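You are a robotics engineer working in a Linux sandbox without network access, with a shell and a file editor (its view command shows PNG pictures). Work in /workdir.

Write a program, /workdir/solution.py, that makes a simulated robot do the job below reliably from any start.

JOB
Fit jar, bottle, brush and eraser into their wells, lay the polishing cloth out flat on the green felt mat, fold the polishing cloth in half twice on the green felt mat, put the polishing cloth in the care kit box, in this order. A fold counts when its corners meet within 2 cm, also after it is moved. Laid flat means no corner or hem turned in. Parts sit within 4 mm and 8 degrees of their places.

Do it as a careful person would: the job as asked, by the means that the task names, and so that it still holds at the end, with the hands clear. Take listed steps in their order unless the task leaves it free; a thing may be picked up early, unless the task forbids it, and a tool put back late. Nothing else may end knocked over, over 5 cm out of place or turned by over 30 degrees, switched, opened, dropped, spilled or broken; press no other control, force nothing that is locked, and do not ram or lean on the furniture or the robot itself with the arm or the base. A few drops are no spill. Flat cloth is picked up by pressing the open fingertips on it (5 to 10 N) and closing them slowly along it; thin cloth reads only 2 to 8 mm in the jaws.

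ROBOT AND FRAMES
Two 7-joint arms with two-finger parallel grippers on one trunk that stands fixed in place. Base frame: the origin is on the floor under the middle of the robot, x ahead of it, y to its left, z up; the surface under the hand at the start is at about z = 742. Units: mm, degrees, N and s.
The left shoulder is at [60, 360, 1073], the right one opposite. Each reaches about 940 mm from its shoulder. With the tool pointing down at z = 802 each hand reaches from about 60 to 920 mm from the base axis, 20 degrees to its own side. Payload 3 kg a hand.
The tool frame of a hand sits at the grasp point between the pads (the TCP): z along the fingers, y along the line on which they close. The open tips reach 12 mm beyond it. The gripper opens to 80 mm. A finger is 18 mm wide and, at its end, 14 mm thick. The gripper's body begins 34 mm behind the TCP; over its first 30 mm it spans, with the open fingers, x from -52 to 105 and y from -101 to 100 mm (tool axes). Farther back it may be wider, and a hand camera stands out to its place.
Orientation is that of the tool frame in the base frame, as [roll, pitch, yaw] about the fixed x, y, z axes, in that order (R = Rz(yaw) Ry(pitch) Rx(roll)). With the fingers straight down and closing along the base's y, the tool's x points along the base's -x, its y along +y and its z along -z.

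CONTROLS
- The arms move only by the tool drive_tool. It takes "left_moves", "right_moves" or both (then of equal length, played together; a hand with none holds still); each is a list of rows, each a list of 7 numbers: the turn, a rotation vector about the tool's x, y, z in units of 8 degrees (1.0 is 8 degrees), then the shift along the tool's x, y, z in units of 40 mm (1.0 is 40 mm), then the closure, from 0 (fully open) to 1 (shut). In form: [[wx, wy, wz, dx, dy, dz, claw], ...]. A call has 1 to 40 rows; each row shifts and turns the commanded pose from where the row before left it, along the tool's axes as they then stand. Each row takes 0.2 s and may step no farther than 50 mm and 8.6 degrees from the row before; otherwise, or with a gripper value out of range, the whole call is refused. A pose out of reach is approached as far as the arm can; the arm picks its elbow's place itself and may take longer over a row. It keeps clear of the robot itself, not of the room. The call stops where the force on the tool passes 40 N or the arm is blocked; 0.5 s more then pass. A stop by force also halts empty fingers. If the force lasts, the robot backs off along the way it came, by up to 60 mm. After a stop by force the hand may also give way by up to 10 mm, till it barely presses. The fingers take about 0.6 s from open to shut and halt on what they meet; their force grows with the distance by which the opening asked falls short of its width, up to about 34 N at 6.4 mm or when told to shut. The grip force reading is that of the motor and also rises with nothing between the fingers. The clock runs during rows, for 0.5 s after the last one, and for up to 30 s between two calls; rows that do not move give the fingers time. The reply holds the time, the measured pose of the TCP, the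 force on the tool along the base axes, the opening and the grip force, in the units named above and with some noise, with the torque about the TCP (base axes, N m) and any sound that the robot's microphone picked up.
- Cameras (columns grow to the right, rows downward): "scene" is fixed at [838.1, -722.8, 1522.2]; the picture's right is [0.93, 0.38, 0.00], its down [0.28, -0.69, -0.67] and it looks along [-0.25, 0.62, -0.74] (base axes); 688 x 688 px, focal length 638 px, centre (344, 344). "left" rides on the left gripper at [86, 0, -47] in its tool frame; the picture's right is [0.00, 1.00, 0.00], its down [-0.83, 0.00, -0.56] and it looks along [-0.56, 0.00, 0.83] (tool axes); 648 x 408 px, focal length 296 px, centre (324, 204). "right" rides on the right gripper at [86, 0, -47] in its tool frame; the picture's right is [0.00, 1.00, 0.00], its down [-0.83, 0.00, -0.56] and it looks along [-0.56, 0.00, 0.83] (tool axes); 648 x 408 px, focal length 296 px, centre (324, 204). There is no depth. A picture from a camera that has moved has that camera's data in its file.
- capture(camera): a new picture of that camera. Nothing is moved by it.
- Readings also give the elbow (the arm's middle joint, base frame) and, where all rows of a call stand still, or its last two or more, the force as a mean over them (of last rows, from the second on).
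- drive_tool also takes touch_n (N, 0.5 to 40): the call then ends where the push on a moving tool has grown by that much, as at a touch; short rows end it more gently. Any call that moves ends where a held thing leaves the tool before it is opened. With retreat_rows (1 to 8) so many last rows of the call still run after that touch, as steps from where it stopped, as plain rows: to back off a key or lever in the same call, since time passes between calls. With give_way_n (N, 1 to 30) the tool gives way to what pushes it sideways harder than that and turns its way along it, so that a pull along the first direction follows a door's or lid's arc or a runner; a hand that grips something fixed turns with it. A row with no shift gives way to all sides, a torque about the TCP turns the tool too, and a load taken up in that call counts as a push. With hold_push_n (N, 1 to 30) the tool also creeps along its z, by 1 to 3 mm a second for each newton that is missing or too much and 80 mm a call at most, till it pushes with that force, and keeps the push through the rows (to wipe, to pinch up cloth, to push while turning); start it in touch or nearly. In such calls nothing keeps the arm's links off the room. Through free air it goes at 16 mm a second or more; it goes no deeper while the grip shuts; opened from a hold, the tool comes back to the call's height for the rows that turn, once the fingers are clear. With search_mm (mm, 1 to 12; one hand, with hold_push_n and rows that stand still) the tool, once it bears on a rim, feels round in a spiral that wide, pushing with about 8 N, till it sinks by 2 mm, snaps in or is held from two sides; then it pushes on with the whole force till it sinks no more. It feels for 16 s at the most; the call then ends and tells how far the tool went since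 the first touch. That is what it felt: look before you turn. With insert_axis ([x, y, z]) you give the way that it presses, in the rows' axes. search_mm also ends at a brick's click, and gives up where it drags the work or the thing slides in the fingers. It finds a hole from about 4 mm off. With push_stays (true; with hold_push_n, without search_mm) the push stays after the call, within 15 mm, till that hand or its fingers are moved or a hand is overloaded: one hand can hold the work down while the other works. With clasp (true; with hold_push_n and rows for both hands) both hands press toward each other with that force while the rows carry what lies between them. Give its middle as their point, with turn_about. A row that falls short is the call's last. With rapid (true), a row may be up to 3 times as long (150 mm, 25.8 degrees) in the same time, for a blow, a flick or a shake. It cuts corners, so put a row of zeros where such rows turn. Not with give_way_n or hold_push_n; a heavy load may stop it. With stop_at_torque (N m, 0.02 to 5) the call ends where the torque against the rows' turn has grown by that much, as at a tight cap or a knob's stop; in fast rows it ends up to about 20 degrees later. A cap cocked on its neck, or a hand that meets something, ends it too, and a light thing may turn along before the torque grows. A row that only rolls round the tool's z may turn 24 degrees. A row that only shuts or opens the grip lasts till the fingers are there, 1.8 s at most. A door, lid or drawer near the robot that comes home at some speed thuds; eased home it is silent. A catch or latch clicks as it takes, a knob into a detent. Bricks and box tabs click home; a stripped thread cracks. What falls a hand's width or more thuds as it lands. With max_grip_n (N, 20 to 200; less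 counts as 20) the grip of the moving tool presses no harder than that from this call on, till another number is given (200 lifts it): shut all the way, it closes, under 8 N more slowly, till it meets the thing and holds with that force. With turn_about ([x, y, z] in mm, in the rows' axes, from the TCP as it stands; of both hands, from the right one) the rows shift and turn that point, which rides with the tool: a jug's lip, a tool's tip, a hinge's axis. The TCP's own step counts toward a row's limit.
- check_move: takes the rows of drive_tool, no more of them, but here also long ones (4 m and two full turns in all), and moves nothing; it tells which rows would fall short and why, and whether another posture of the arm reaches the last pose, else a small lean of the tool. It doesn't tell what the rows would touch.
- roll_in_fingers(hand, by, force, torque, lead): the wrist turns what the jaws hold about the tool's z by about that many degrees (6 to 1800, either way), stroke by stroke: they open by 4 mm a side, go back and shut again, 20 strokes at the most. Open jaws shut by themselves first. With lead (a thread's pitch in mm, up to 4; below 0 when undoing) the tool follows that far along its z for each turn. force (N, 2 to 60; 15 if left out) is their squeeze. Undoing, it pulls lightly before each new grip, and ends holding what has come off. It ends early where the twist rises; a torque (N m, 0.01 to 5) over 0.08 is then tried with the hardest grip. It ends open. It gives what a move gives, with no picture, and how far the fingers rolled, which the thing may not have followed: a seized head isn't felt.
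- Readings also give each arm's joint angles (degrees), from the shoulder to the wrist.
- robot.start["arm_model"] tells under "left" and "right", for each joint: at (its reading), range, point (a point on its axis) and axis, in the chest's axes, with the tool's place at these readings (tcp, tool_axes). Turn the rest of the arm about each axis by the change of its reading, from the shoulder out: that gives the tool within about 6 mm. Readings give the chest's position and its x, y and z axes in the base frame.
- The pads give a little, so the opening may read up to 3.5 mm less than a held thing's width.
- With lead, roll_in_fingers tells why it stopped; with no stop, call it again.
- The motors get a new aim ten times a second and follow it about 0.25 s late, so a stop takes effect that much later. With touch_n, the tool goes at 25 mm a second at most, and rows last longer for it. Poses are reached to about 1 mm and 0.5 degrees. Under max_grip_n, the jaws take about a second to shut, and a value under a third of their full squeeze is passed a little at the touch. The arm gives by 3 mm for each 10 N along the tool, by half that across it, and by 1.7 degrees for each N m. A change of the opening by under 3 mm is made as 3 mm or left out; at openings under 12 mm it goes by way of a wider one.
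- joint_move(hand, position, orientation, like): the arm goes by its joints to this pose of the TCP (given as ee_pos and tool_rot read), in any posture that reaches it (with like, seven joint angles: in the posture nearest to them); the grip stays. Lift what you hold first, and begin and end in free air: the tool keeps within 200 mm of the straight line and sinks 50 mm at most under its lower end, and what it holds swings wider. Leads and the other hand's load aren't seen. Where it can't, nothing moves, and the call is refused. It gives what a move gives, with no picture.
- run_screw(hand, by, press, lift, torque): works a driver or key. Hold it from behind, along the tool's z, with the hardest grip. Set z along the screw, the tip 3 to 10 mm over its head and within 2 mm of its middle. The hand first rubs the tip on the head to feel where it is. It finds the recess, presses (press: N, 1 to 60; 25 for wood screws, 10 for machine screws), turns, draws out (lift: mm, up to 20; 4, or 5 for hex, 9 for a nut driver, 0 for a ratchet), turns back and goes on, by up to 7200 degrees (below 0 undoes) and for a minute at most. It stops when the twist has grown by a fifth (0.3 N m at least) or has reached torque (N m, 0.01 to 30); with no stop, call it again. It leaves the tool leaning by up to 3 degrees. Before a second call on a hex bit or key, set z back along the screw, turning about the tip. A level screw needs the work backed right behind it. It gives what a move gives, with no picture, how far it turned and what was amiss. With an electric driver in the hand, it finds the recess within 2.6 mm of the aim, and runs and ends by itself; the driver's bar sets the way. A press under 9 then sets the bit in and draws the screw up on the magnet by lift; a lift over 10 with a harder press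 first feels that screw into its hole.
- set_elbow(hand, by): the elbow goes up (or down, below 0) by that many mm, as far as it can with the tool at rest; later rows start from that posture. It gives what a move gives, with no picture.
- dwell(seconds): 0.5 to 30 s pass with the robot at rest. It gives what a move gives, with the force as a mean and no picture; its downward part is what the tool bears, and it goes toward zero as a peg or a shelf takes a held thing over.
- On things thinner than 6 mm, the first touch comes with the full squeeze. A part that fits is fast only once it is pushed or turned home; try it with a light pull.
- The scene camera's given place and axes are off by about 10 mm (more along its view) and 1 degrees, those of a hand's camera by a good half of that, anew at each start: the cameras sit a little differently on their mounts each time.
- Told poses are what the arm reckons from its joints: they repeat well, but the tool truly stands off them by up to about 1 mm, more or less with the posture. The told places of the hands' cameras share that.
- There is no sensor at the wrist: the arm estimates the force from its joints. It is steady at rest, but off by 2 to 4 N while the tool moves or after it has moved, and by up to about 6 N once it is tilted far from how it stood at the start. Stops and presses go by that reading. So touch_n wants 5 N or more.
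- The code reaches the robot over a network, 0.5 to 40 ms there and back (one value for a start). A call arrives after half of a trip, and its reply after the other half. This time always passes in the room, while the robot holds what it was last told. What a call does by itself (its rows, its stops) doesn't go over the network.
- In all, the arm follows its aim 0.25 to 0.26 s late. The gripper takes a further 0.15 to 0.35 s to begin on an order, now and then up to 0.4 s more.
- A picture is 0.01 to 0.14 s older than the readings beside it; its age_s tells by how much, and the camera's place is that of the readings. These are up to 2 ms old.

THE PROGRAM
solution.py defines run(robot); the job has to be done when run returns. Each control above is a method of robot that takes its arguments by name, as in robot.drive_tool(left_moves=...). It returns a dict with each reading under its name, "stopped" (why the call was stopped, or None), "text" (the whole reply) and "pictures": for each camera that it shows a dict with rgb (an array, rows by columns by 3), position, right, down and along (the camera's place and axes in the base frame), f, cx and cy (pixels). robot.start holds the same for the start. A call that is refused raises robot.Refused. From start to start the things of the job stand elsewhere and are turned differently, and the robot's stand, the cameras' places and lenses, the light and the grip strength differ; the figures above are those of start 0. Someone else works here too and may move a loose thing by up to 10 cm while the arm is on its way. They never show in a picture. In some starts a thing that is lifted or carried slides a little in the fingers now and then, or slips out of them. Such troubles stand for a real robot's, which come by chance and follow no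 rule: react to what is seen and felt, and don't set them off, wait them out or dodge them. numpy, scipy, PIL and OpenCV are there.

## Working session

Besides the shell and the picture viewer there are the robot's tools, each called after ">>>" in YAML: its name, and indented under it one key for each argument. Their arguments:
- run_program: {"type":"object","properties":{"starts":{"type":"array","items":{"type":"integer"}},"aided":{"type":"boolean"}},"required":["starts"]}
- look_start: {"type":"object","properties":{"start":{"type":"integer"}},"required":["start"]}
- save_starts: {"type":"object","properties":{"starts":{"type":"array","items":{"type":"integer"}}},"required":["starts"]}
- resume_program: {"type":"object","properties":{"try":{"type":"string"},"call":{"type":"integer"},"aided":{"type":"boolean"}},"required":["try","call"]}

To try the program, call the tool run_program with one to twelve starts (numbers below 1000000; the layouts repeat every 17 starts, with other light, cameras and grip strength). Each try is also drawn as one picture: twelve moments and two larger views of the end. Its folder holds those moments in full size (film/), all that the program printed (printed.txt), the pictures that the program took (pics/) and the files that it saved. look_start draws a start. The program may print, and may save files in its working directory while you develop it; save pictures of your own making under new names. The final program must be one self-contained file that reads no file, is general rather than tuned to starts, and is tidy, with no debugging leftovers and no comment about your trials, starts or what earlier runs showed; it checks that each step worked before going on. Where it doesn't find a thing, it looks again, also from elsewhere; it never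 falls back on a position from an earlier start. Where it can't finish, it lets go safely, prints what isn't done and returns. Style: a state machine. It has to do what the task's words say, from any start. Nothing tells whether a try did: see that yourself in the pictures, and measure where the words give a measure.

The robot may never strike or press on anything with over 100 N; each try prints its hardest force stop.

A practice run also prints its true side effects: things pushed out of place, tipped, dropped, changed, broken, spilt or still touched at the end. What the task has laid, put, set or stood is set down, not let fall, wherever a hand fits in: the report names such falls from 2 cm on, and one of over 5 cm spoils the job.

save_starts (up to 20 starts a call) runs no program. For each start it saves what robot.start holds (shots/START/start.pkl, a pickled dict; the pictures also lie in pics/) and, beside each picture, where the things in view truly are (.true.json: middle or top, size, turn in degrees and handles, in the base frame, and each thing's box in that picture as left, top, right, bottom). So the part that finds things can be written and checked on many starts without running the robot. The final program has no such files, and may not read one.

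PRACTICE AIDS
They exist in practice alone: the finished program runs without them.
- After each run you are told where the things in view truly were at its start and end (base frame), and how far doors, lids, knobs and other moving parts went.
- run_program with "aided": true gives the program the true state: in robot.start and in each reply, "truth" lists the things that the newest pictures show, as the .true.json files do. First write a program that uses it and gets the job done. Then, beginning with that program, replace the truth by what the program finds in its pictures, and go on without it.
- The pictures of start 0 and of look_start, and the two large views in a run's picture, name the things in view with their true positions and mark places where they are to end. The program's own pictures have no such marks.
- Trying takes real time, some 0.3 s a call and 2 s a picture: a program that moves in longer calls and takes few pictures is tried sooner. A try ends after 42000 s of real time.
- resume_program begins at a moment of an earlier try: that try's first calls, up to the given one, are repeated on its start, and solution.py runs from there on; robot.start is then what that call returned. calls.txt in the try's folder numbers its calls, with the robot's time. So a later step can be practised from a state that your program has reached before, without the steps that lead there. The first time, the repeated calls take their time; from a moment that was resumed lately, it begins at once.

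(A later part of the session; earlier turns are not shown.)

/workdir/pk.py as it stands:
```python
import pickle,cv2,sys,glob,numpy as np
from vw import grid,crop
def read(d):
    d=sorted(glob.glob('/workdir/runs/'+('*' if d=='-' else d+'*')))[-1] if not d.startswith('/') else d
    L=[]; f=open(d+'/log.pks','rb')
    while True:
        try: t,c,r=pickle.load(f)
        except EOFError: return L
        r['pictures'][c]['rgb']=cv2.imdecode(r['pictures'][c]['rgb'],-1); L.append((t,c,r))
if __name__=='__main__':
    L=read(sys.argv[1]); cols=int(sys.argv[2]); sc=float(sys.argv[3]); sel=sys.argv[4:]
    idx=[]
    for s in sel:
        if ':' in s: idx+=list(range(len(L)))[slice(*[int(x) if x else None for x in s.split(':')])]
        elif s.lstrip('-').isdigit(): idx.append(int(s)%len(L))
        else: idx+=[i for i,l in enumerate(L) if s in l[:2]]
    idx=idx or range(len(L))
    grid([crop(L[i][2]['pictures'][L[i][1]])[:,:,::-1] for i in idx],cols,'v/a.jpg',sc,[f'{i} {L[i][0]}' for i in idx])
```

>>> resume_program:
  try: "135_start344"
  call: 205
  aided: true

```text
start 344: the program ran to its end; ended at 402 s after 77 calls; force stops 0; side effects: none; picture: runs/137_start344/film.png
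truly, at the start (base frame, mm): shoe cream jar middle [575.0, 49.0, 763.0], turned 173.0 degrees; sole wash bottle middle [753.0, 34.0, 788.0], turned 107.0 degrees; polish brush middle [727.0, -106.0, 760.0], turned 113.0 degrees; suede eraser middle [575.0, -182.0, 758.0], turned 45.0 degrees; polishing cloth middle [705.0, 215.0, 753.0], its own corners [[593.0, 294.0, 744.0], [530.0, 177.0, 743.0], [818.0, 170.0, 743.0], [873.0, 269.0, 750.0]], 38% lying open; green felt mat top [710.0, -65.0, 742.0], turned 90.0 degrees; care kit box top [616.0, -370.0, 746.0], turned -90.0 degrees; number one cube middle [580.0, 490.0, 754.0], turned -96.0 degrees; care kit box middle [655.0, -370.0, 755.0], turned -90.0 degrees; harbour style block middle [642.0, 495.0, 754.0], turned -87.0 degrees; sale header middle [780.0, 510.0, 781.0], turned -90.0 degrees; header rack middle [780.0, 510.0, 750.0], turned -90.0 degrees
truly, at the end (base frame, mm): shoe cream jar middle [757.0, -304.0, 771.0], turned 173.0 degrees; sole wash bottle middle [757.0, -362.0, 796.0], turned 108.0 degrees; polish brush middle [772.0, -427.0, 768.0], turned 90.0 degrees; suede eraser middle [734.0, -428.0, 766.0], turned 89.0 degrees; polishing cloth middle [615.0, -46.0, 746.0], its own corners [[689.0, 27.0, 743.0], [689.0, 16.0, 755.0], [686.0, 21.0, 745.0], [684.0, 28.0, 744.0]], 27% lying open; green felt mat top [710.0, -65.0, 742.0], turned 90.0 degrees; care kit box top [616.0, -370.0, 746.0], turned -90.0 degrees; care kit box middle [655.0, -370.0, 755.0], turned -90.0 degrees
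variant 0
```

>>> resume_program:
  try: "135_start344"
  call: 205
  aided: true

```text
start 344: the program ran to its end; ended at 406 s after 91 calls; force stops 0; side effects: none; picture: runs/138_start344/film.png
truly, at the start (base frame, mm): shoe cream jar middle [575.0, 49.0, 763.0], turned 173.0 degrees; sole wash bottle middle [753.0, 34.0, 788.0], turned 107.0 degrees; polish brush middle [727.0, -106.0, 760.0], turned 113.0 degrees; suede eraser middle [575.0, -182.0, 758.0], turned 45.0 degrees; polishing cloth middle [705.0, 215.0, 753.0], its own corners [[593.0, 294.0, 744.0], [530.0, 177.0, 743.0], [818.0, 170.0, 743.0], [873.0, 269.0, 750.0]], 38% lying open; green felt mat top [710.0, -65.0, 742.0], turned 90.0 degrees; care kit box top [616.0, -370.0, 746.0], turned -90.0 degrees; number one cube middle [580.0, 490.0, 754.0], turned -96.0 degrees; care kit box middle [655.0, -370.0, 755.0], turned -90.0 degrees; harbour style block middle [642.0, 495.0, 754.0], turned -87.0 degrees; sale header middle [780.0, 510.0, 781.0], turned -90.0 degrees; header rack middle [780.0, 510.0, 750.0], turned -90.0 degrees
truly, at the end (base frame, mm): shoe cream jar middle [757.0, -304.0, 771.0], turned 173.0 degrees; sole wash bottle middle [757.0, -362.0, 796.0], turned 108.0 degrees; polish brush middle [772.0, -427.0, 768.0], turned 90.0 degrees; suede eraser middle [734.0, -428.0, 766.0], turned 89.0 degrees; polishing cloth middle [616.0, -46.0, 746.0], its own corners [[686.0, 25.0, 743.0], [684.0, 19.0, 758.0], [682.0, 22.0, 759.0], [681.0, 27.0, 744.0]], 27% lying open; green felt mat top [710.0, -65.0, 742.0], turned 90.0 degrees; care kit box top [616.0, -370.0, 746.0], turned -90.0 degrees; care kit box middle [655.0, -370.0,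 755.0], turned -90.0 degrees
variant 1
```

```bash
cd /workdir; cat all.sh pt.py cz.py | head -80; cat runs/137_start344/printed.txt | head -60; ls runs/137_start344 runs/137_start344/pics
```

```text
python3 rep.py $1_ && python3 lay.py $1_; grep -o "missing.*" runs/$1_*/trace.txt | sed "s/runs.$1_start//;s/.trace.txt//;s/missing//;s/ share//" | tr '\n' ';'
# python3 pt.py COLS SCALE state tag:cam,tag:cam run run ...
import sys
from pk import read
from vw import grid
ims=[];lab=[]
for r in sys.argv[4:]:
    L=read(r)
    for w in sys.argv[3].split(','):
        t,c,*n=w.split(':'); m=[i for i,x in enumerate(L) if x[0]==t and x[1][0]==c]
        if not m: continue
        i=m[int(n[0]) if n else -1]; im=L[i][2]['pictures'][L[i][1]]['rgb'][:,:,::-1]
        if c=='s':
            import cv2; im=cv2.resize(im[180:490,60:552],(648,408))
        ims.append(im); lab.append(f'{r} {i} {t}')
grid(ims,int(sys.argv[1]),'v/a.jpg',float(sys.argv[2]),lab)
# python3 cz.py COLS SCALE tag:cam:n,... runs : crops round the orange cloth
import sys,cv2,numpy as np
from pk import read
from vw import grid
ims=[];lab=[]
for r in sys.argv[4:]:
    L=read(r)
    for w in sys.argv[3].split(','):
        t,c,*n=w.split(':'); m=[i for i,x in enumerate(L) if x[0]==t and (c=='*' or x[1][0]==c)]
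        if not m or (n and int(n[0])>=len(m)): ims.append(np.zeros((300,300,3),np.uint8)); lab.append(r[4:]+' none'); continue
        i=m[int(n[0]) if n else -1]; im=L[i][2]['pictures'][L[i][1]]['rgb'][:,:,::-1].copy()
        b,g,rr=cv2.split(im.astype(float)); k=((rr-g)/(rr+g+10)>0.17)&((g-b)/(rr+g+10)>0.08)
        n_,lb,stt,ce=cv2.connectedComponentsWithStats(k.astype(np.uint8)); j=1+np.argmax(stt[1:,4]); x,y,w_,h,_=stt[j]
        s=max(w_,h)*0.62; cx,cy=x+w_/2,y+h/2; M=np.array([[150/s,0,150-cx*150/s],[0,150/s,150-cy*150/s]])
        ims.append(cv2.warpAffine(im,M,(300,300),flags=cv2.INTER_CUBIC)); lab.append(f'{r.split("start")[-1]} {i} {t[:8]}')
grid(ims,int(sys.argv[1]),'v/a.jpg',float(sys.argv[2]),lab)
variant 0
runs/137_start344:
calls.txt
film
film.png
log.pks
pics
printed.txt
solution.py
trace.txt

runs/137_start344/pics:
237_left.json
237_left.png
250_right.json
250_right.png
256_left.json
256_left.png
259_left.json
259_left.png
260_right.json
260_right.png
270_left.json
270_left.png
271_right.json
271_right.png
273_right.json
273_right.png
277_right.json
277_right.png
283_right.json
283_right.png
289_left.json
289_left.png
292_left.json
292_left.png
303_right.json
303_right.png
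310_left.json
310_left.png
```

```bash
cd /workdir; cat runs/137_start344/trace.txt | cut -c1-220 | head -70; echo; grep -n "missing\|ironed\|==" runs/138_start344/trace.txt | cut -c1-200; cat x13.py | head -40; python3 cz.py 6 1 'ironed:*,place_strip:*:0,place_packet:*:0,place_packet:*' 137_start344 138_start344; python3 cz.py 4 1 'iron:*,place_strip:*:0,place_packet:*:0,place_packet:*' 137_start344 138_start344
```

```text
#1 t=275.8 real 1 n=1   | l [571.0, 118.7, 1030.2] [-179.7, -20.0, 167.0] F[0.7, -2.2, -1.0] o79.9 g0
#2 t=278.1 real 1 n=9   | l [430.7, 420.7, 1000.3] [-179.9, 0.1, 179.9] F[-0.7, -0.9, -1.2] o79.9 g0
#3 t=278.8 real 0 n=1   | r [430.9, -439.8, 999.9] [-179.9, -0.1, 179.9] F[-0.3, -1.6, 0.1] o79.9 g0
#4 t=282.3 real 2 n=14   | r [519.5, 127.5, 891.5] [180.0, -0.1, -179.9] F[-0.3, -0.8, -0.2] o6.5 g0
#5 t=283.4 real 1 n=3   | r [519.5, 127.5, 852.0] [179.9, -0.1, -179.9] F[-0.7, 0.0, 0.2] o6.5 g0
#6 t=284.3 real 1 n=2   | r [520.0, 127.7, 789.0] [179.9, -0.1, -179.9] F[0.0, 0.0, 0.1] o6.5 g0
#7 t=285.9 real 3 n=2   | r [520.1, 128.5, 761.6] [179.9, -0.1, -179.8] F[0.7, -0.2, 0.8] o6.5 g0
#8 t=287.0 real 2 n=3   | r [520.1, 128.3, 757.3] [179.9, -0.1, -179.8] F[-0.8, -0.4, -0.4] o6.5 g0
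#9 t=290.9 real 9 n=15 {'max_grip_n': 200}  | r [520.1, 128.0, 757.3] [179.9, 0.1, -179.8] F[0.4, -0.6, -0.5] o79.9 g0
#10 t=292.0 real 2 n=3   | r [519.7, 127.9, 801.9] [179.9, 0.1, -179.7] F[0.4, -0.5, -0.7] o79.9 g0
#11 t=293.1 real 1 n=3   | r [519.1, 127.8, 862.1] [179.9, 0.1, -179.8] F[-1.0, -0.9, -0.9] o79.9 g0
#12 pic 0 right ironed
     truth shoe cream jar [757, -304, 771]
     truth sole wash bottle [757, -362, 796]
     truth polish brush [772, -427, 768]
     truth suede eraser [734, -428, 766]
     truth polishing cloth [[648, 277, 743], [650, -26, 745], [654, -21, 745], [646, 285, 744]] 0.51 760.0
     truth green felt mat [710, -65, 742]
     truth care kit box [616, -370, 746]
     truth number one cube [580, 490, 754]
     truth dune style block [580, 580, 754]
     truth harbour style block [642, 495, 754]
     truth number zero cube [642, 580, 754]
     truth meadow style block [704, 580, 754]
     truth sale header [780, 510, 781]
     truth header rack [780, 510, 750]
   @ ironed [[648, 277, 743], [650, -26, 745], [654, -21, 745], [646, 285, 744]] 760.0 o [79.9] [519, 128, 862]
== place_strip
#13 t=294.1 real 1 n=2   | r [519.8, 126.7, 892.1] [179.9, 0.1, -179.8] F[0.1, -0.9, -0.6] o79.9 g0
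#14 t=297.5 real 2 n=14   | r [430.7, -440.7, 999.0] [179.9, 0.2, -179.8] F[-0.4, -1.0, -0.5] o79.9 g0
#15 t=298.2 real 0 n=1   | l [430.9, 420.2, 1000.3] [-180.0, 0.0, 179.9] F[-1.8, -0.5, -1.5] o79.9 g0
#16 t=301.2 real 1 n=9   | l [571.0, 122.0, 1029.2] [179.9, -20.1, 167.3] F[-0.3, -0.7, -2.0] o79.9 g0
#17 pic 1 left place_strip
     truth care kit box [655, -370, 755]
   > cloth share 0.515 yaw -0.2 [583. 127.] [[502, 272], [501, -24], [650, -27], [648, 284]] [296, 149, 311, 146, 334, 341] TRUE ([303, 6, 306, 8, 298, 311], (0.51, 760.0))
== fold_twice
#18 t=302.9 real 1 n=1   | l [570.2, 120.8, 1029.4] [179.9, -20.1, 167.3] F[-1.0, -0.3, -2.1] o79.9 g0 | r [430.3, -440.0, 999.1] [179.9, 0.1, -179.8] F[-1.1, -1.5, -0.6] o79.9 g0
#19 t=308.0 real 2 n=23   | l [633.4, -6.3, 890.2] [-176.4, 14.8, -0.3] F[0.0, 0.2, -1.4] o57.1 g0 | r [444.3, -4.1, 889.3] [176.7, 19.5, 179.6] F[-0.9, -0.8, -0.1] o57.1 g0
#20 pic 2 left fold_twice
     truth care kit box [616, -370, 746]
     truth care kit box [655, -370, 755]
#21 pic 3 right fold_twice
     truth care kit box [616, -370, 746]
     truth care kit box [655, -370, 755]
#22 t=309.8 real 1 n=6   | l [633.5, -6.4, 787.3] [-176.4, 14.8, -0.3] F[-0.6, -0.4, -1.7] o57.1 g0 | r [524.0, -5.4, 785.9] [176.7, 19.5, 179.6] F[-0.4, -0.3, -0.8] o57.1 g0
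#23 t=310.7 real 1 n=2   | l [633.6, -6.0, 761.0] [-176.4, 14.8, -0.2] F[-0.4, 0.0, -1.8] o57.1 g0 | r [524.1, -4.6, 760.3] [176.7, 19.5, 179.6] F[-0.1, -1.0, -1.2] o57.1 g0
#24 t=312.2 real 3 n=5   | l [634.0, -7.0, 757.8] [-177.3, 14.6, -0.8] F[-4.6, 3.7, 11.2] o56.1 g0 | r [524.4, -4.6, 758.6] [177.3, 19.6, 179.7] F[-3.2, -2.9, 11.1] o57.5 g1
#25 t=314.9 real 7 n=8 {'max_grip_n': 200} stopped in row 8 (right hand): the held thing left the tool; the commanded pose is now the measured one | l [635.1, 12.0, 758.3] [-176.6, 14.5, -0.4] F[0.1, 0.3, -0.2] o17.3 g0 
#26 t=315.8 real 2 n=2   | l [635.2, 12.1, 757.6] [-176.8, 14.6, -0.5] F[-0.6, -0.2, 11.6] o17.3 g0 | r [524.6, 16.6, 758.3] [176.1, 20.4, 179.7] F[2.5, 1.2, 7.2] o15.3 g0
#27 t=316.9 real 2 n=3   | l [633.9, 15.2, 758.2] [-176.8, 14.9, -0.5] F[0.2, -1.3, 1.3] o17.0 g0 | r [523.5, 17.2, 758.5] [176.3, 20.2, 179.7] F[0.6, -0.2, 1.8] o15.6 g0
#28 t=322.5 real 13 n=1 {'max_grip_n': 20}  | l [633.3, 15.6, 758.6] [-177.0, 15.0, -0.3] F[0.5, -1.7, 2.7] o5.1 g20 | r [523.4, 17.2, 758.9] [176.3, 20.2, 179.7] F[0.7, -0.1, 1.9] o6.1 g2
#29 t=323.6 real 4 n=3   | l [633.3, 25.0, 790.8] [179.8, 15.0, -0.3] F[-0.1, 0.7, -1.8] o4.8 g19 | r [523.9, 26.2, 791.6] [-179.9, 20.2, 179.7] F[0.1, -0.6, 0.9] o3.7 g20
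#30 pic 4 left fold_twice
     truth polishing cloth [[650, 274, 743], [648, 24, 775], [644, 24, 801], [649, 281, 744]] 0.44 808.0
     truth care kit box [616, -370, 746]
     truth care kit box [655, -370, 755]
#31 pic 5 right Dlift
     truth polishing cloth [[650, 274, 743], [648, 24, 775], [644, 24, 801], [649, 281, 744]] 0.44 807.0
     truth care kit box [616, -370, 746]
     truth care kit box [655, -370, 755]
   @ Dlift [[650, 274, 743], [648, 24, 775], [644, 24, 801], [649, 281, 744]] 807.0 o [3.7] [524, 26, 792]
#32 t=328.0 real 16 n=19   | l [634.3, 233.8, 764.6] [179.7, 15.3, -0.3] F[-0.5, -1.0, 0.9] o5.1 g20 | r [524.8, 235.7, 768.3] [-180.0, 20.2, 179.7] F[-0.4, -2.7, 5.9] o3.7 g20
#33 pic 6 right over
     truth polishing cloth [[650, 279, 743], [649, 233, 750], [645, 232, 775], [649, 287, 744]] 0.26 783.0
     truth care kit box [616, -370, 746]
   @ over [[650, 279, 743], [649, 233, 750], [645, 232, 775], [649, 287, 744]] 783.0 o [3.7] [525, 236, 768]
#34 t=330.3 real 8 n=9 {'max_grip_n': 200}  | l [634.3, 256.6, 764.1] [179.6, 15.3, -0.4] F[0.3, -0.4, -1.7] o50.0 g0 | r [525.3, 257.5, 766.0] [179.8, 19.8, 179.6] F[-0.9, -1.2, -0.8] o50.7 g0
#35 t=331.4 real 2 n=3   | l [634.5, 257.0, 808.4] [179.6, 15.3, -0.4] F[0.9, -0.3, -2.1] o50.0 g0 | r [525.2, 257.4, 810.7] [179.8, 19.8, 179.6] F[-0.3, -0.7, -0.8] o50.7 g0
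#36 t=333.1 real 1 n=3   | l [634.1, 209.1, 800.0] [179.7, 15.4, -0.3] F[0.0, -0.7, -1.4] o6.8 g0 | r [525.0, 209.9, 801.8] [179.9, 20.3, 179.7] F[-0.2, -0.5, -0.6] o5.8 g0
#37 pic 7 right risen

23:#23 pic 0 right ironed
38:   @ ironed [[652, 276, 743], [654, -25, 745], [655, -18, 745], [652, 285, 744]] 758.0 o [35.7] [518, 153, 844]
39:== place_strip
47:== fold_twice
95:== place_packet
113:== place_packet
122:== square_packet
123:   > missing 8.6 share 0.271

_carry=ClothWork.carry_cloth
def carry_cloth(self,poses,way,rows,**k):
    if rows is FIRST_LIFT: self.show('pinched','left','right')
    if rows is SECOND_LAY: self.show('Dlift','right')
    _carry(self,poses,way,rows,**k)
    if rows is SECOND_LAY: self.show('over','right')
ClothWork.carry_cloth=carry_cloth
_spread=ClothWork.spread_out
def spread_out(self,*a):
    if SPY.tag=='fold_twice': self.show('risen','right')
    _spread(self,*a)
    if SPY.tag=='fold_twice': self.show('after','right')
ClothWork.spread_out=spread_out
_sq=ClothStates.square_packet
def square_packet(self):
    c=self.cloth; note('missing %.1f share %.3f'%(np.linalg.norm(c.rim-c.square_tip(c.yaw-135),axis=1).min(),c.share))
    return _sq(self)
ClothStates.square_packet=square_packet
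```

View /workdir/v/a.jpg

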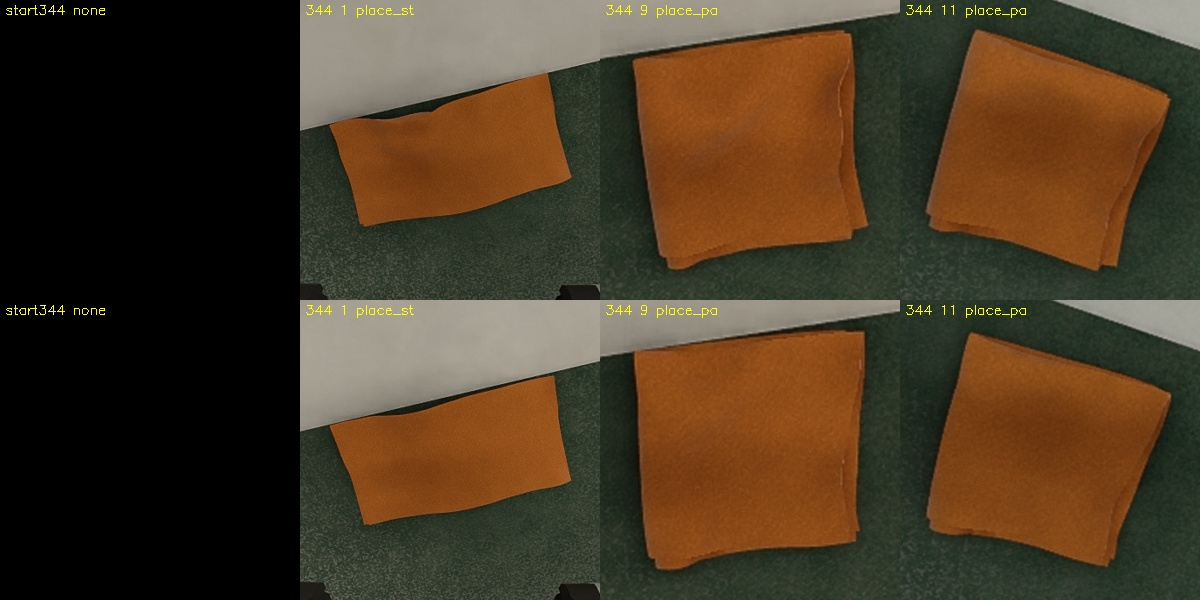

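>>> resume_program:
  try: "135_start344"
  call: 205
  aided: true

```text
start 344: the program ran to its end; ended at 413 s after 88 calls; force stops 0; side effects: none; picture: runs/139_start344/film.png
truly, at the start (base frame, mm): shoe cream jar middle [575.0, 49.0, 763.0], turned 173.0 degrees; sole wash bottle middle [753.0, 34.0, 788.0], turned 107.0 degrees; polish brush middle [727.0, -106.0, 760.0], turned 113.0 degrees; suede eraser middle [575.0, -182.0, 758.0], turned 45.0 degrees; polishing cloth middle [705.0, 215.0, 753.0], its own corners [[593.0, 294.0, 744.0], [530.0, 177.0, 743.0], [818.0, 170.0, 743.0], [873.0, 269.0, 750.0]], 38% lying open; green felt mat top [710.0, -65.0, 742.0], turned 90.0 degrees; care kit box top [616.0, -370.0, 746.0], turned -90.0 degrees; number one cube middle [580.0, 490.0, 754.0], turned -96.0 degrees; care kit box middle [655.0, -370.0, 755.0], turned -90.0 degrees; harbour style block middle [642.0, 495.0, 754.0], turned -87.0 degrees; sale header middle [780.0, 510.0, 781.0], turned -90.0 degrees; header rack middle [780.0, 510.0, 750.0], turned -90.0 degrees
truly, at the end (base frame, mm): shoe cream jar middle [757.0, -304.0, 771.0], turned 173.0 degrees; sole wash bottle middle [757.0, -362.0, 796.0], turned 108.0 degrees; polish brush middle [772.0, -427.0, 768.0], turned 90.0 degrees; suede eraser middle [734.0, -428.0, 766.0], turned 89.0 degrees; polishing cloth middle [614.0, -46.0, 746.0], its own corners [[688.0, 23.0, 743.0], [684.0, 20.0, 756.0], [684.0, 27.0, 751.0], [688.0, 23.0, 745.0]], 28% lying open; green felt mat top [710.0, -65.0, 742.0], turned 90.0 degrees; care kit box top [616.0, -370.0, 746.0], turned -90.0 degrees; care kit box middle [655.0, -370.0, 755.0], turned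 -90.0 degrees
variant 2
```

```bash
cd /workdir; for r in 137 138 139; do echo $r; grep -h "missing\|@ ironed\|@ after\|> cloth" runs/${r}_start344/trace.txt | cut -c1-220; done;  python3 cz.py 4 1 'place_strip:*:0,place_packet:*:0,place_packet:*:1,place_packet:*' 137_start344 138_start344 139_start344
```

```text
137
   @ ironed [[648, 277, 743], [650, -26, 745], [654, -21, 745], [646, 285, 744]] 760.0 o [79.9] [519, 128, 862]
   > cloth share 0.515 yaw -0.2 [583. 127.] [[502, 272], [501, -24], [650, -27], [648, 284]] [296, 149, 311, 146, 334, 341] TRUE ([303, 6, 306, 8, 298, 311], (0.51, 760.0))
   @ after [[651, 295, 743], [653, 289, 752], [658, 289, 747], [650, 303, 744]] 764.0 o [60.5] [525, 237, 805]
   > cloth share 0.266 yaw 0.0 [581. 222.] [[508, 301], [504, 151], [663, 150], [648, 302]] [150, 159, 153, 140, 216, 209] TRUE ([11, 7, 16, 8, 10, 16], (0.27, 764.0))
   > cloth share 0.266 yaw 0.4 [613. -49.] [[539, 28], [537, -120], [696, -119], [681, 32]] [148, 159, 152, 142, 215, 209] TRUE ([13, 6, 16, 8, 9, 18], (0.28, 762.0))
   > missing 8.5 share 0.266
138
   @ ironed [[652, 276, 743], [654, -25, 745], [655, -18, 745], [652, 285, 744]] 758.0 o [35.7] [518, 153, 844]
   > cloth share 0.527 yaw -0.5 [582. 128.] [[506, 279], [501, -27], [654, -26], [653, 285]] [306, 153, 311, 147, 339, 347] TRUE ([301, 7, 303, 9, 294, 310], (0.52, 758.0))
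   @ after [[651, 290, 743], [654, 288, 753], [657, 293, 747], [650, 298, 745]] 764.0 o [60.2] [525, 238, 804]
   > cloth share 0.269 yaw -5.2 [579. 225.] [[510, 312], [500, 158], [657, 145], [658, 292]] [154, 158, 147, 149, 222, 207] TRUE ([11, 8, 9, 8, 8, 13], (0.27, 764.0))
   > cloth share 0.271 yaw 0.0 [613. -49.] [[536, 30], [541, -125], [700, -119], [685, 27]] [155, 159, 147, 149, 222, 209] TRUE ([11, 9, 8, 7, 8, 13], (0.27, 762.0))
   > missing 8.6 share 0.271
139
   @ ironed [[652, 276, 743], [655, -25, 745], [658, -18, 745], [653, 285, 744]] 762.0 o [79.9] [431, -440, 1060]
   > cloth share 0.523 yaw 0.0 [584. 127.] [[506, 280], [509, -34], [657, -24], [653, 285]] [314, 148, 309, 147, 339, 350] TRUE ([301, 8, 303, 9, 294, 310], (0.51, 762.0))
   > cloth share 0.515 yaw -0.7 [583. 130.] [[506, 279], [507, -19], [653, -18], [655, 283]] [298, 146, 301, 149, 331, 336] TRUE ([292, 9, 299, 9, 290, 301], (0.5, 768.0))
   @ after [[655, 286, 743], [650, 289, 757], [656, 294, 746], [656, 293, 745]] 767.0 o [60.2] [527, 236, 804]
   > cloth share 0.272 yaw -1.2 [580. 222.] [[506, 305], [501, 152], [659, 142], [657, 293]] [153, 158, 151, 151, 224, 210] TRUE ([15, 13, 1, 7, 9, 14], (0.27, 767.0))
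   > cloth share 0.272 yaw -0.6 [613. -49.] [[540, 34], [535, -118], [693, -127], [689, 24]] [152, 158, 151, 149, 222, 209] TRUE ([14, 12, 2, 7, 9, 12], (0.29, 762.0))
   > missing 11.2 share 0.272
```

View /workdir/v/a.jpg

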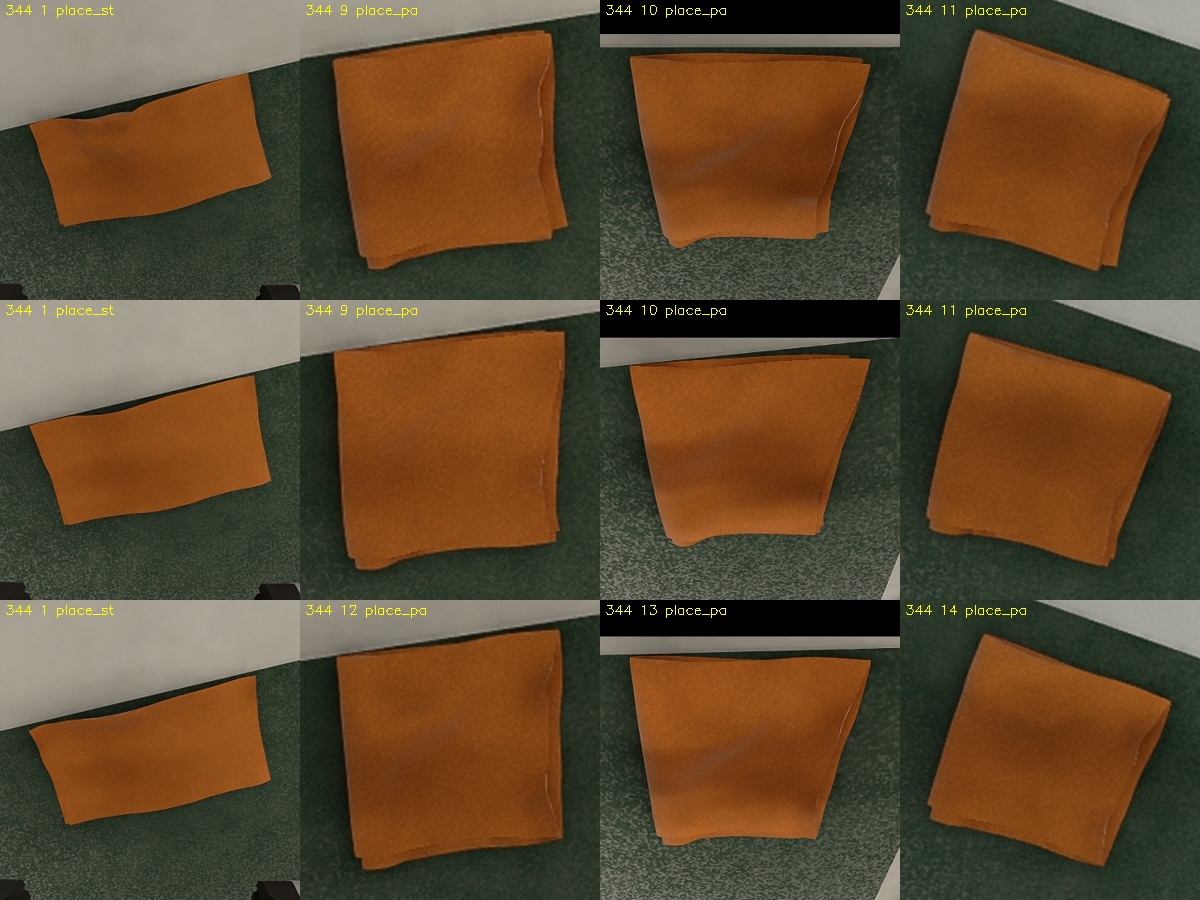

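```bash
cd /workdir; ls counts; cat counts/* ; echo; sed -n 190,202p runs/136_start362/calls.txt | cut -c1-160; grep -h "missing\|@ after\|> cloth" runs/136_start362/trace.txt | tail -14 | cut -c1-200; printf 'x' > counts/362
```

```text
344
xxx
190 261.9 s drive_tool
191 263.2 s drive_tool
192 264.4 s drive_tool
193 265.2 s drive_tool
194 268.0 s drive_tool
195 268.7 s drive_tool
196 274.0 s drive_tool
197 274.1 s capture
198 274.9 s drive_tool
199 280.2 s drive_tool
200 280.3 s capture
201 280.4 s capture
202 282.1 s drive_tool
   > cloth share 0.507 yaw -2.4 [594. 107.] [[520, 257], [509, -35], [659, -41], [670, 256]] [292, 150, 297, 150, 329, 333] TRUE ([295, 6, 298, 9, 290, 303], (0.51, 765.0))
   @ after [[664, 266, 743], [666, 265, 756], [668, 268, 752], [668, 274, 745]] 776.0 o [60.3] [540, 216, 804]
   > cloth share 0.252 yaw 2.2 [597. 195.] [[518, 264], [529, 134], [675, 123], [666, 274]] [130, 146, 151, 148, 211, 196] TRUE ([13, 5, 9, 9, 10, 14], (0.26, 776.0))
   > cloth share 0.249 yaw 0.0 [612.  53.] [[535, 125], [547, -9], [685, -22], [684, 129]] [135, 139, 151, 149, 210, 194] TRUE ([12, 5, 9, 9, 10, 14], (0.26, 775.0))
   > missing 24.8 share 0.249
   > cloth share 0.260 yaw 2.3 [585.  31.] [[511, 103], [518, -37], [663, -39], [657, 111]] [140, 145, 150, 146, 208, 203] TRUE ([20, 10, 16, 7, 13, 25], (0.26, 774.0))
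   > cloth share 0.257 yaw -0.5 [610.  48.] [[540, 125], [540, -17], [683, -29], [688, 122]] [142, 144, 151, 148, 210, 203] TRUE ([21, 9, 16, 7, 13, 25], (0.26, 775.0))
   > missing 21.2 share 0.257
   > cloth share 0.267 yaw 0.0 [578.  20.] [[509, 97], [506, -48], [653, -52], [655, 99]] [145, 147, 151, 146, 207, 209] TRUE ([41, 21, 22, 5, 23, 42], (0.27, 782.0))
   > cloth share 0.265 yaw -0.8 [610.  49.] [[542, 127], [535, -18], [683, -25], [689, 124]] [145, 148, 149, 147, 207, 209] TRUE ([39, 19, 22, 5, 22, 40], (0.28, 782.0))
   > missing 21.2 share 0.265
   > cloth share 0.267 yaw 1.2 [604.  44.] [[533, 118], [535, -24], [681, -26], [681, 122]] [142, 146, 148, 148, 206, 206] TRUE ([40, 22, 21, 5, 22, 42], (0.28, 780.0))
   > missing 24.3 share 0.267
   > cloth share 0.265 yaw 0.5 [603.  44.] [[533, 118], [535, -24], [681, -26], [681, 121]] [142, 146, 147, 148, 206, 206] TRUE ([43, 19, 24, 5, 27, 41], (0.28, 780.0))
```

>>> resume_program:
  try: "136_start362"
  call: 197
  aided: true

```text
start 362: the program ran to its end; ended at 392 s after 83 calls; force stops 0; side effects: none; picture: runs/140_start362/film.png
truly, at the start (base frame, mm): shoe cream jar middle [588.0, 87.0, 763.0], turned 40.0 degrees; sole wash bottle middle [768.0, -9.0, 788.0], turned -25.0 degrees; polish brush middle [497.0, -53.0, 760.0], turned 88.0 degrees; suede eraser middle [638.0, 172.0, 758.0], turned -173.0 degrees; polishing cloth middle [704.0, 321.0, 753.0], its own corners [[604.0, 415.0, 744.0], [526.0, 306.0, 743.0], [809.0, 261.0, 743.0], [877.0, 352.0, 747.0]], 39% lying open; green felt mat top [710.0, 35.0, 742.0], turned 90.0 degrees; care kit box top [616.0, -270.0, 746.0], turned -90.0 degrees; care kit box middle [655.0, -270.0, 755.0], turned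 -90.0 degrees; number one cube middle [580.0, 590.0, 754.0], turned -96.0 degrees; harbour style block middle [642.0, 595.0, 754.0], turned -87.0 degrees; sale header middle [780.0, 610.0, 781.0], turned -90.0 degrees
truly, at the end (base frame, mm): shoe cream jar middle [757.0, -204.0, 771.0], turned 36.0 degrees; sole wash bottle middle [758.0, -262.0, 796.0], turned -26.0 degrees; polish brush middle [774.0, -327.0, 768.0], turned 90.0 degrees; suede eraser middle [736.0, -329.0, 766.0], turned 90.0 degrees; polishing cloth middle [613.0, 55.0, 746.0], its own corners [[687.0, 122.0, 743.0], [682.0, 120.0, 755.0], [685.0, 125.0, 747.0], [684.0, 125.0, 744.0]], 27% lying open; green felt mat top [710.0, 35.0, 742.0], turned 90.0 degrees; care kit box top [616.0, -270.0, 746.0], turned -90.0 degrees; care kit box middle [655.0, -270.0, 755.0], turned -90.0 degrees
variant 1
```

>>> resume_program:
  try: "136_start362"
  call: 197
  aided: true

```text
start 362: the program ran to its end; ended at 358 s after 63 calls; force stops 0; side effects: none; picture: runs/141_start362/film.png
truly, at the start (base frame, mm): shoe cream jar middle [588.0, 87.0, 763.0], turned 40.0 degrees; sole wash bottle middle [768.0, -9.0, 788.0], turned -25.0 degrees; polish brush middle [497.0, -53.0, 760.0], turned 88.0 degrees; suede eraser middle [638.0, 172.0, 758.0], turned -173.0 degrees; polishing cloth middle [704.0, 321.0, 753.0], its own corners [[604.0, 415.0, 744.0], [526.0, 306.0, 743.0], [809.0, 261.0, 743.0], [877.0, 352.0, 747.0]], 39% lying open; green felt mat top [710.0, 35.0, 742.0], turned 90.0 degrees; care kit box top [616.0, -270.0, 746.0], turned -90.0 degrees; care kit box middle [655.0, -270.0, 755.0], turned -90.0 degrees; number one cube middle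 [580.0, 590.0, 754.0], turned -96.0 degrees; harbour style block middle [642.0, 595.0, 754.0], turned -87.0 degrees; sale header middle [780.0, 610.0, 781.0], turned -90.0 degrees
truly, at the end (base frame, mm): shoe cream jar middle [757.0, -204.0, 771.0], turned 36.0 degrees; sole wash bottle middle [758.0, -262.0, 796.0], turned -26.0 degrees; polish brush middle [774.0, -327.0, 768.0], turned 90.0 degrees; suede eraser middle [736.0, -329.0, 766.0], turned 90.0 degrees; polishing cloth middle [613.0, 54.0, 746.0], its own corners [[686.0, 124.0, 743.0], [686.0, 117.0, 757.0], [685.0, 124.0, 747.0], [683.0, 126.0, 744.0]], 27% lying open; green felt mat top [710.0, 35.0, 742.0], turned 90.0 degrees; care kit box top [616.0, -270.0, 746.0], turned -90.0 degrees; care kit box middle [655.0, -270.0, 755.0], turned -90.0 degrees
variant 2
```

```bash
cd /workdir; for r in 140 141; do echo $r; grep -h "missing\|@ ironed\|@ after\|> cloth" runs/${r}_start362/trace.txt | cut -c1-220; done;  python3 cz.py 4 1 'place_strip:*:0,place_strip:*,place_packet:*:0,place_packet:*' 136_start362 140_start362 141_start362
```

```text
140
   @ ironed [[665, 251, 743], [654, -48, 743], [656, -44, 745], [668, 258, 743]] 757.0 o [36.0] [530, 134, 840]
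   > cloth share 0.520 yaw -3.1 [591. 106.] [[522, 259], [504, -40], [653, -48], [669, 258]] [300, 149, 306, 147, 334, 341] TRUE ([299, 5, 302, 8, 295, 306], (0.51, 757.0))
   @ after [[667, 268, 743], [670, 267, 750], [677, 268, 748], [670, 275, 745]] 761.0 o [60.3] [542, 216, 801]
   > cloth share 0.264 yaw -3.6 [595. 203.] [[530, 289], [514, 138], [670, 123], [677, 267]] [152, 157, 144, 149, 217, 208] TRUE ([8, 7, 10, 8, 11, 9], (0.27, 761.0))
   > cloth share 0.265 yaw 0.0 [612.  52.] [[538, 131], [534, -17], [693, -22], [690, 121]] [148, 159, 143, 152, 218, 208] TRUE ([11, 8, 10, 8, 10, 12], (0.28, 762.0))
   > missing 10.4 share 0.265
141
   @ ironed [[664, 250, 743], [654, -45, 743], [657, -40, 745], [668, 258, 743]] 765.0 o [79.7] [430, -440, 1059]
   > cloth share 0.507 yaw -2.4 [594. 107.] [[520, 257], [510, -37], [658, -42], [669, 257]] [294, 148, 299, 149, 329, 334] TRUE ([295, 6, 298, 9, 290, 303], (0.51, 765.0))
   @ after [[665, 270, 743], [668, 267, 751], [673, 269, 749], [668, 277, 745]] 765.0 o [60.3] [540, 215, 804]
   > cloth share 0.264 yaw -1.8 [596. 199.] [[523, 276], [517, 130], [674, 124], [674, 269]] [146, 157, 145, 151, 214, 210] TRUE ([9, 6, 10, 8, 10, 12], (0.27, 765.0))
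   > cloth share 0.263 yaw 0.0 [611.  51.] [[534, 124], [536, -21], [692, -21], [680, 130]] [145, 156, 151, 146, 214, 209] TRUE ([15, 6, 12, 8, 11, 17], (0.27, 760.0))
   > missing 6.7 share 0.263
```

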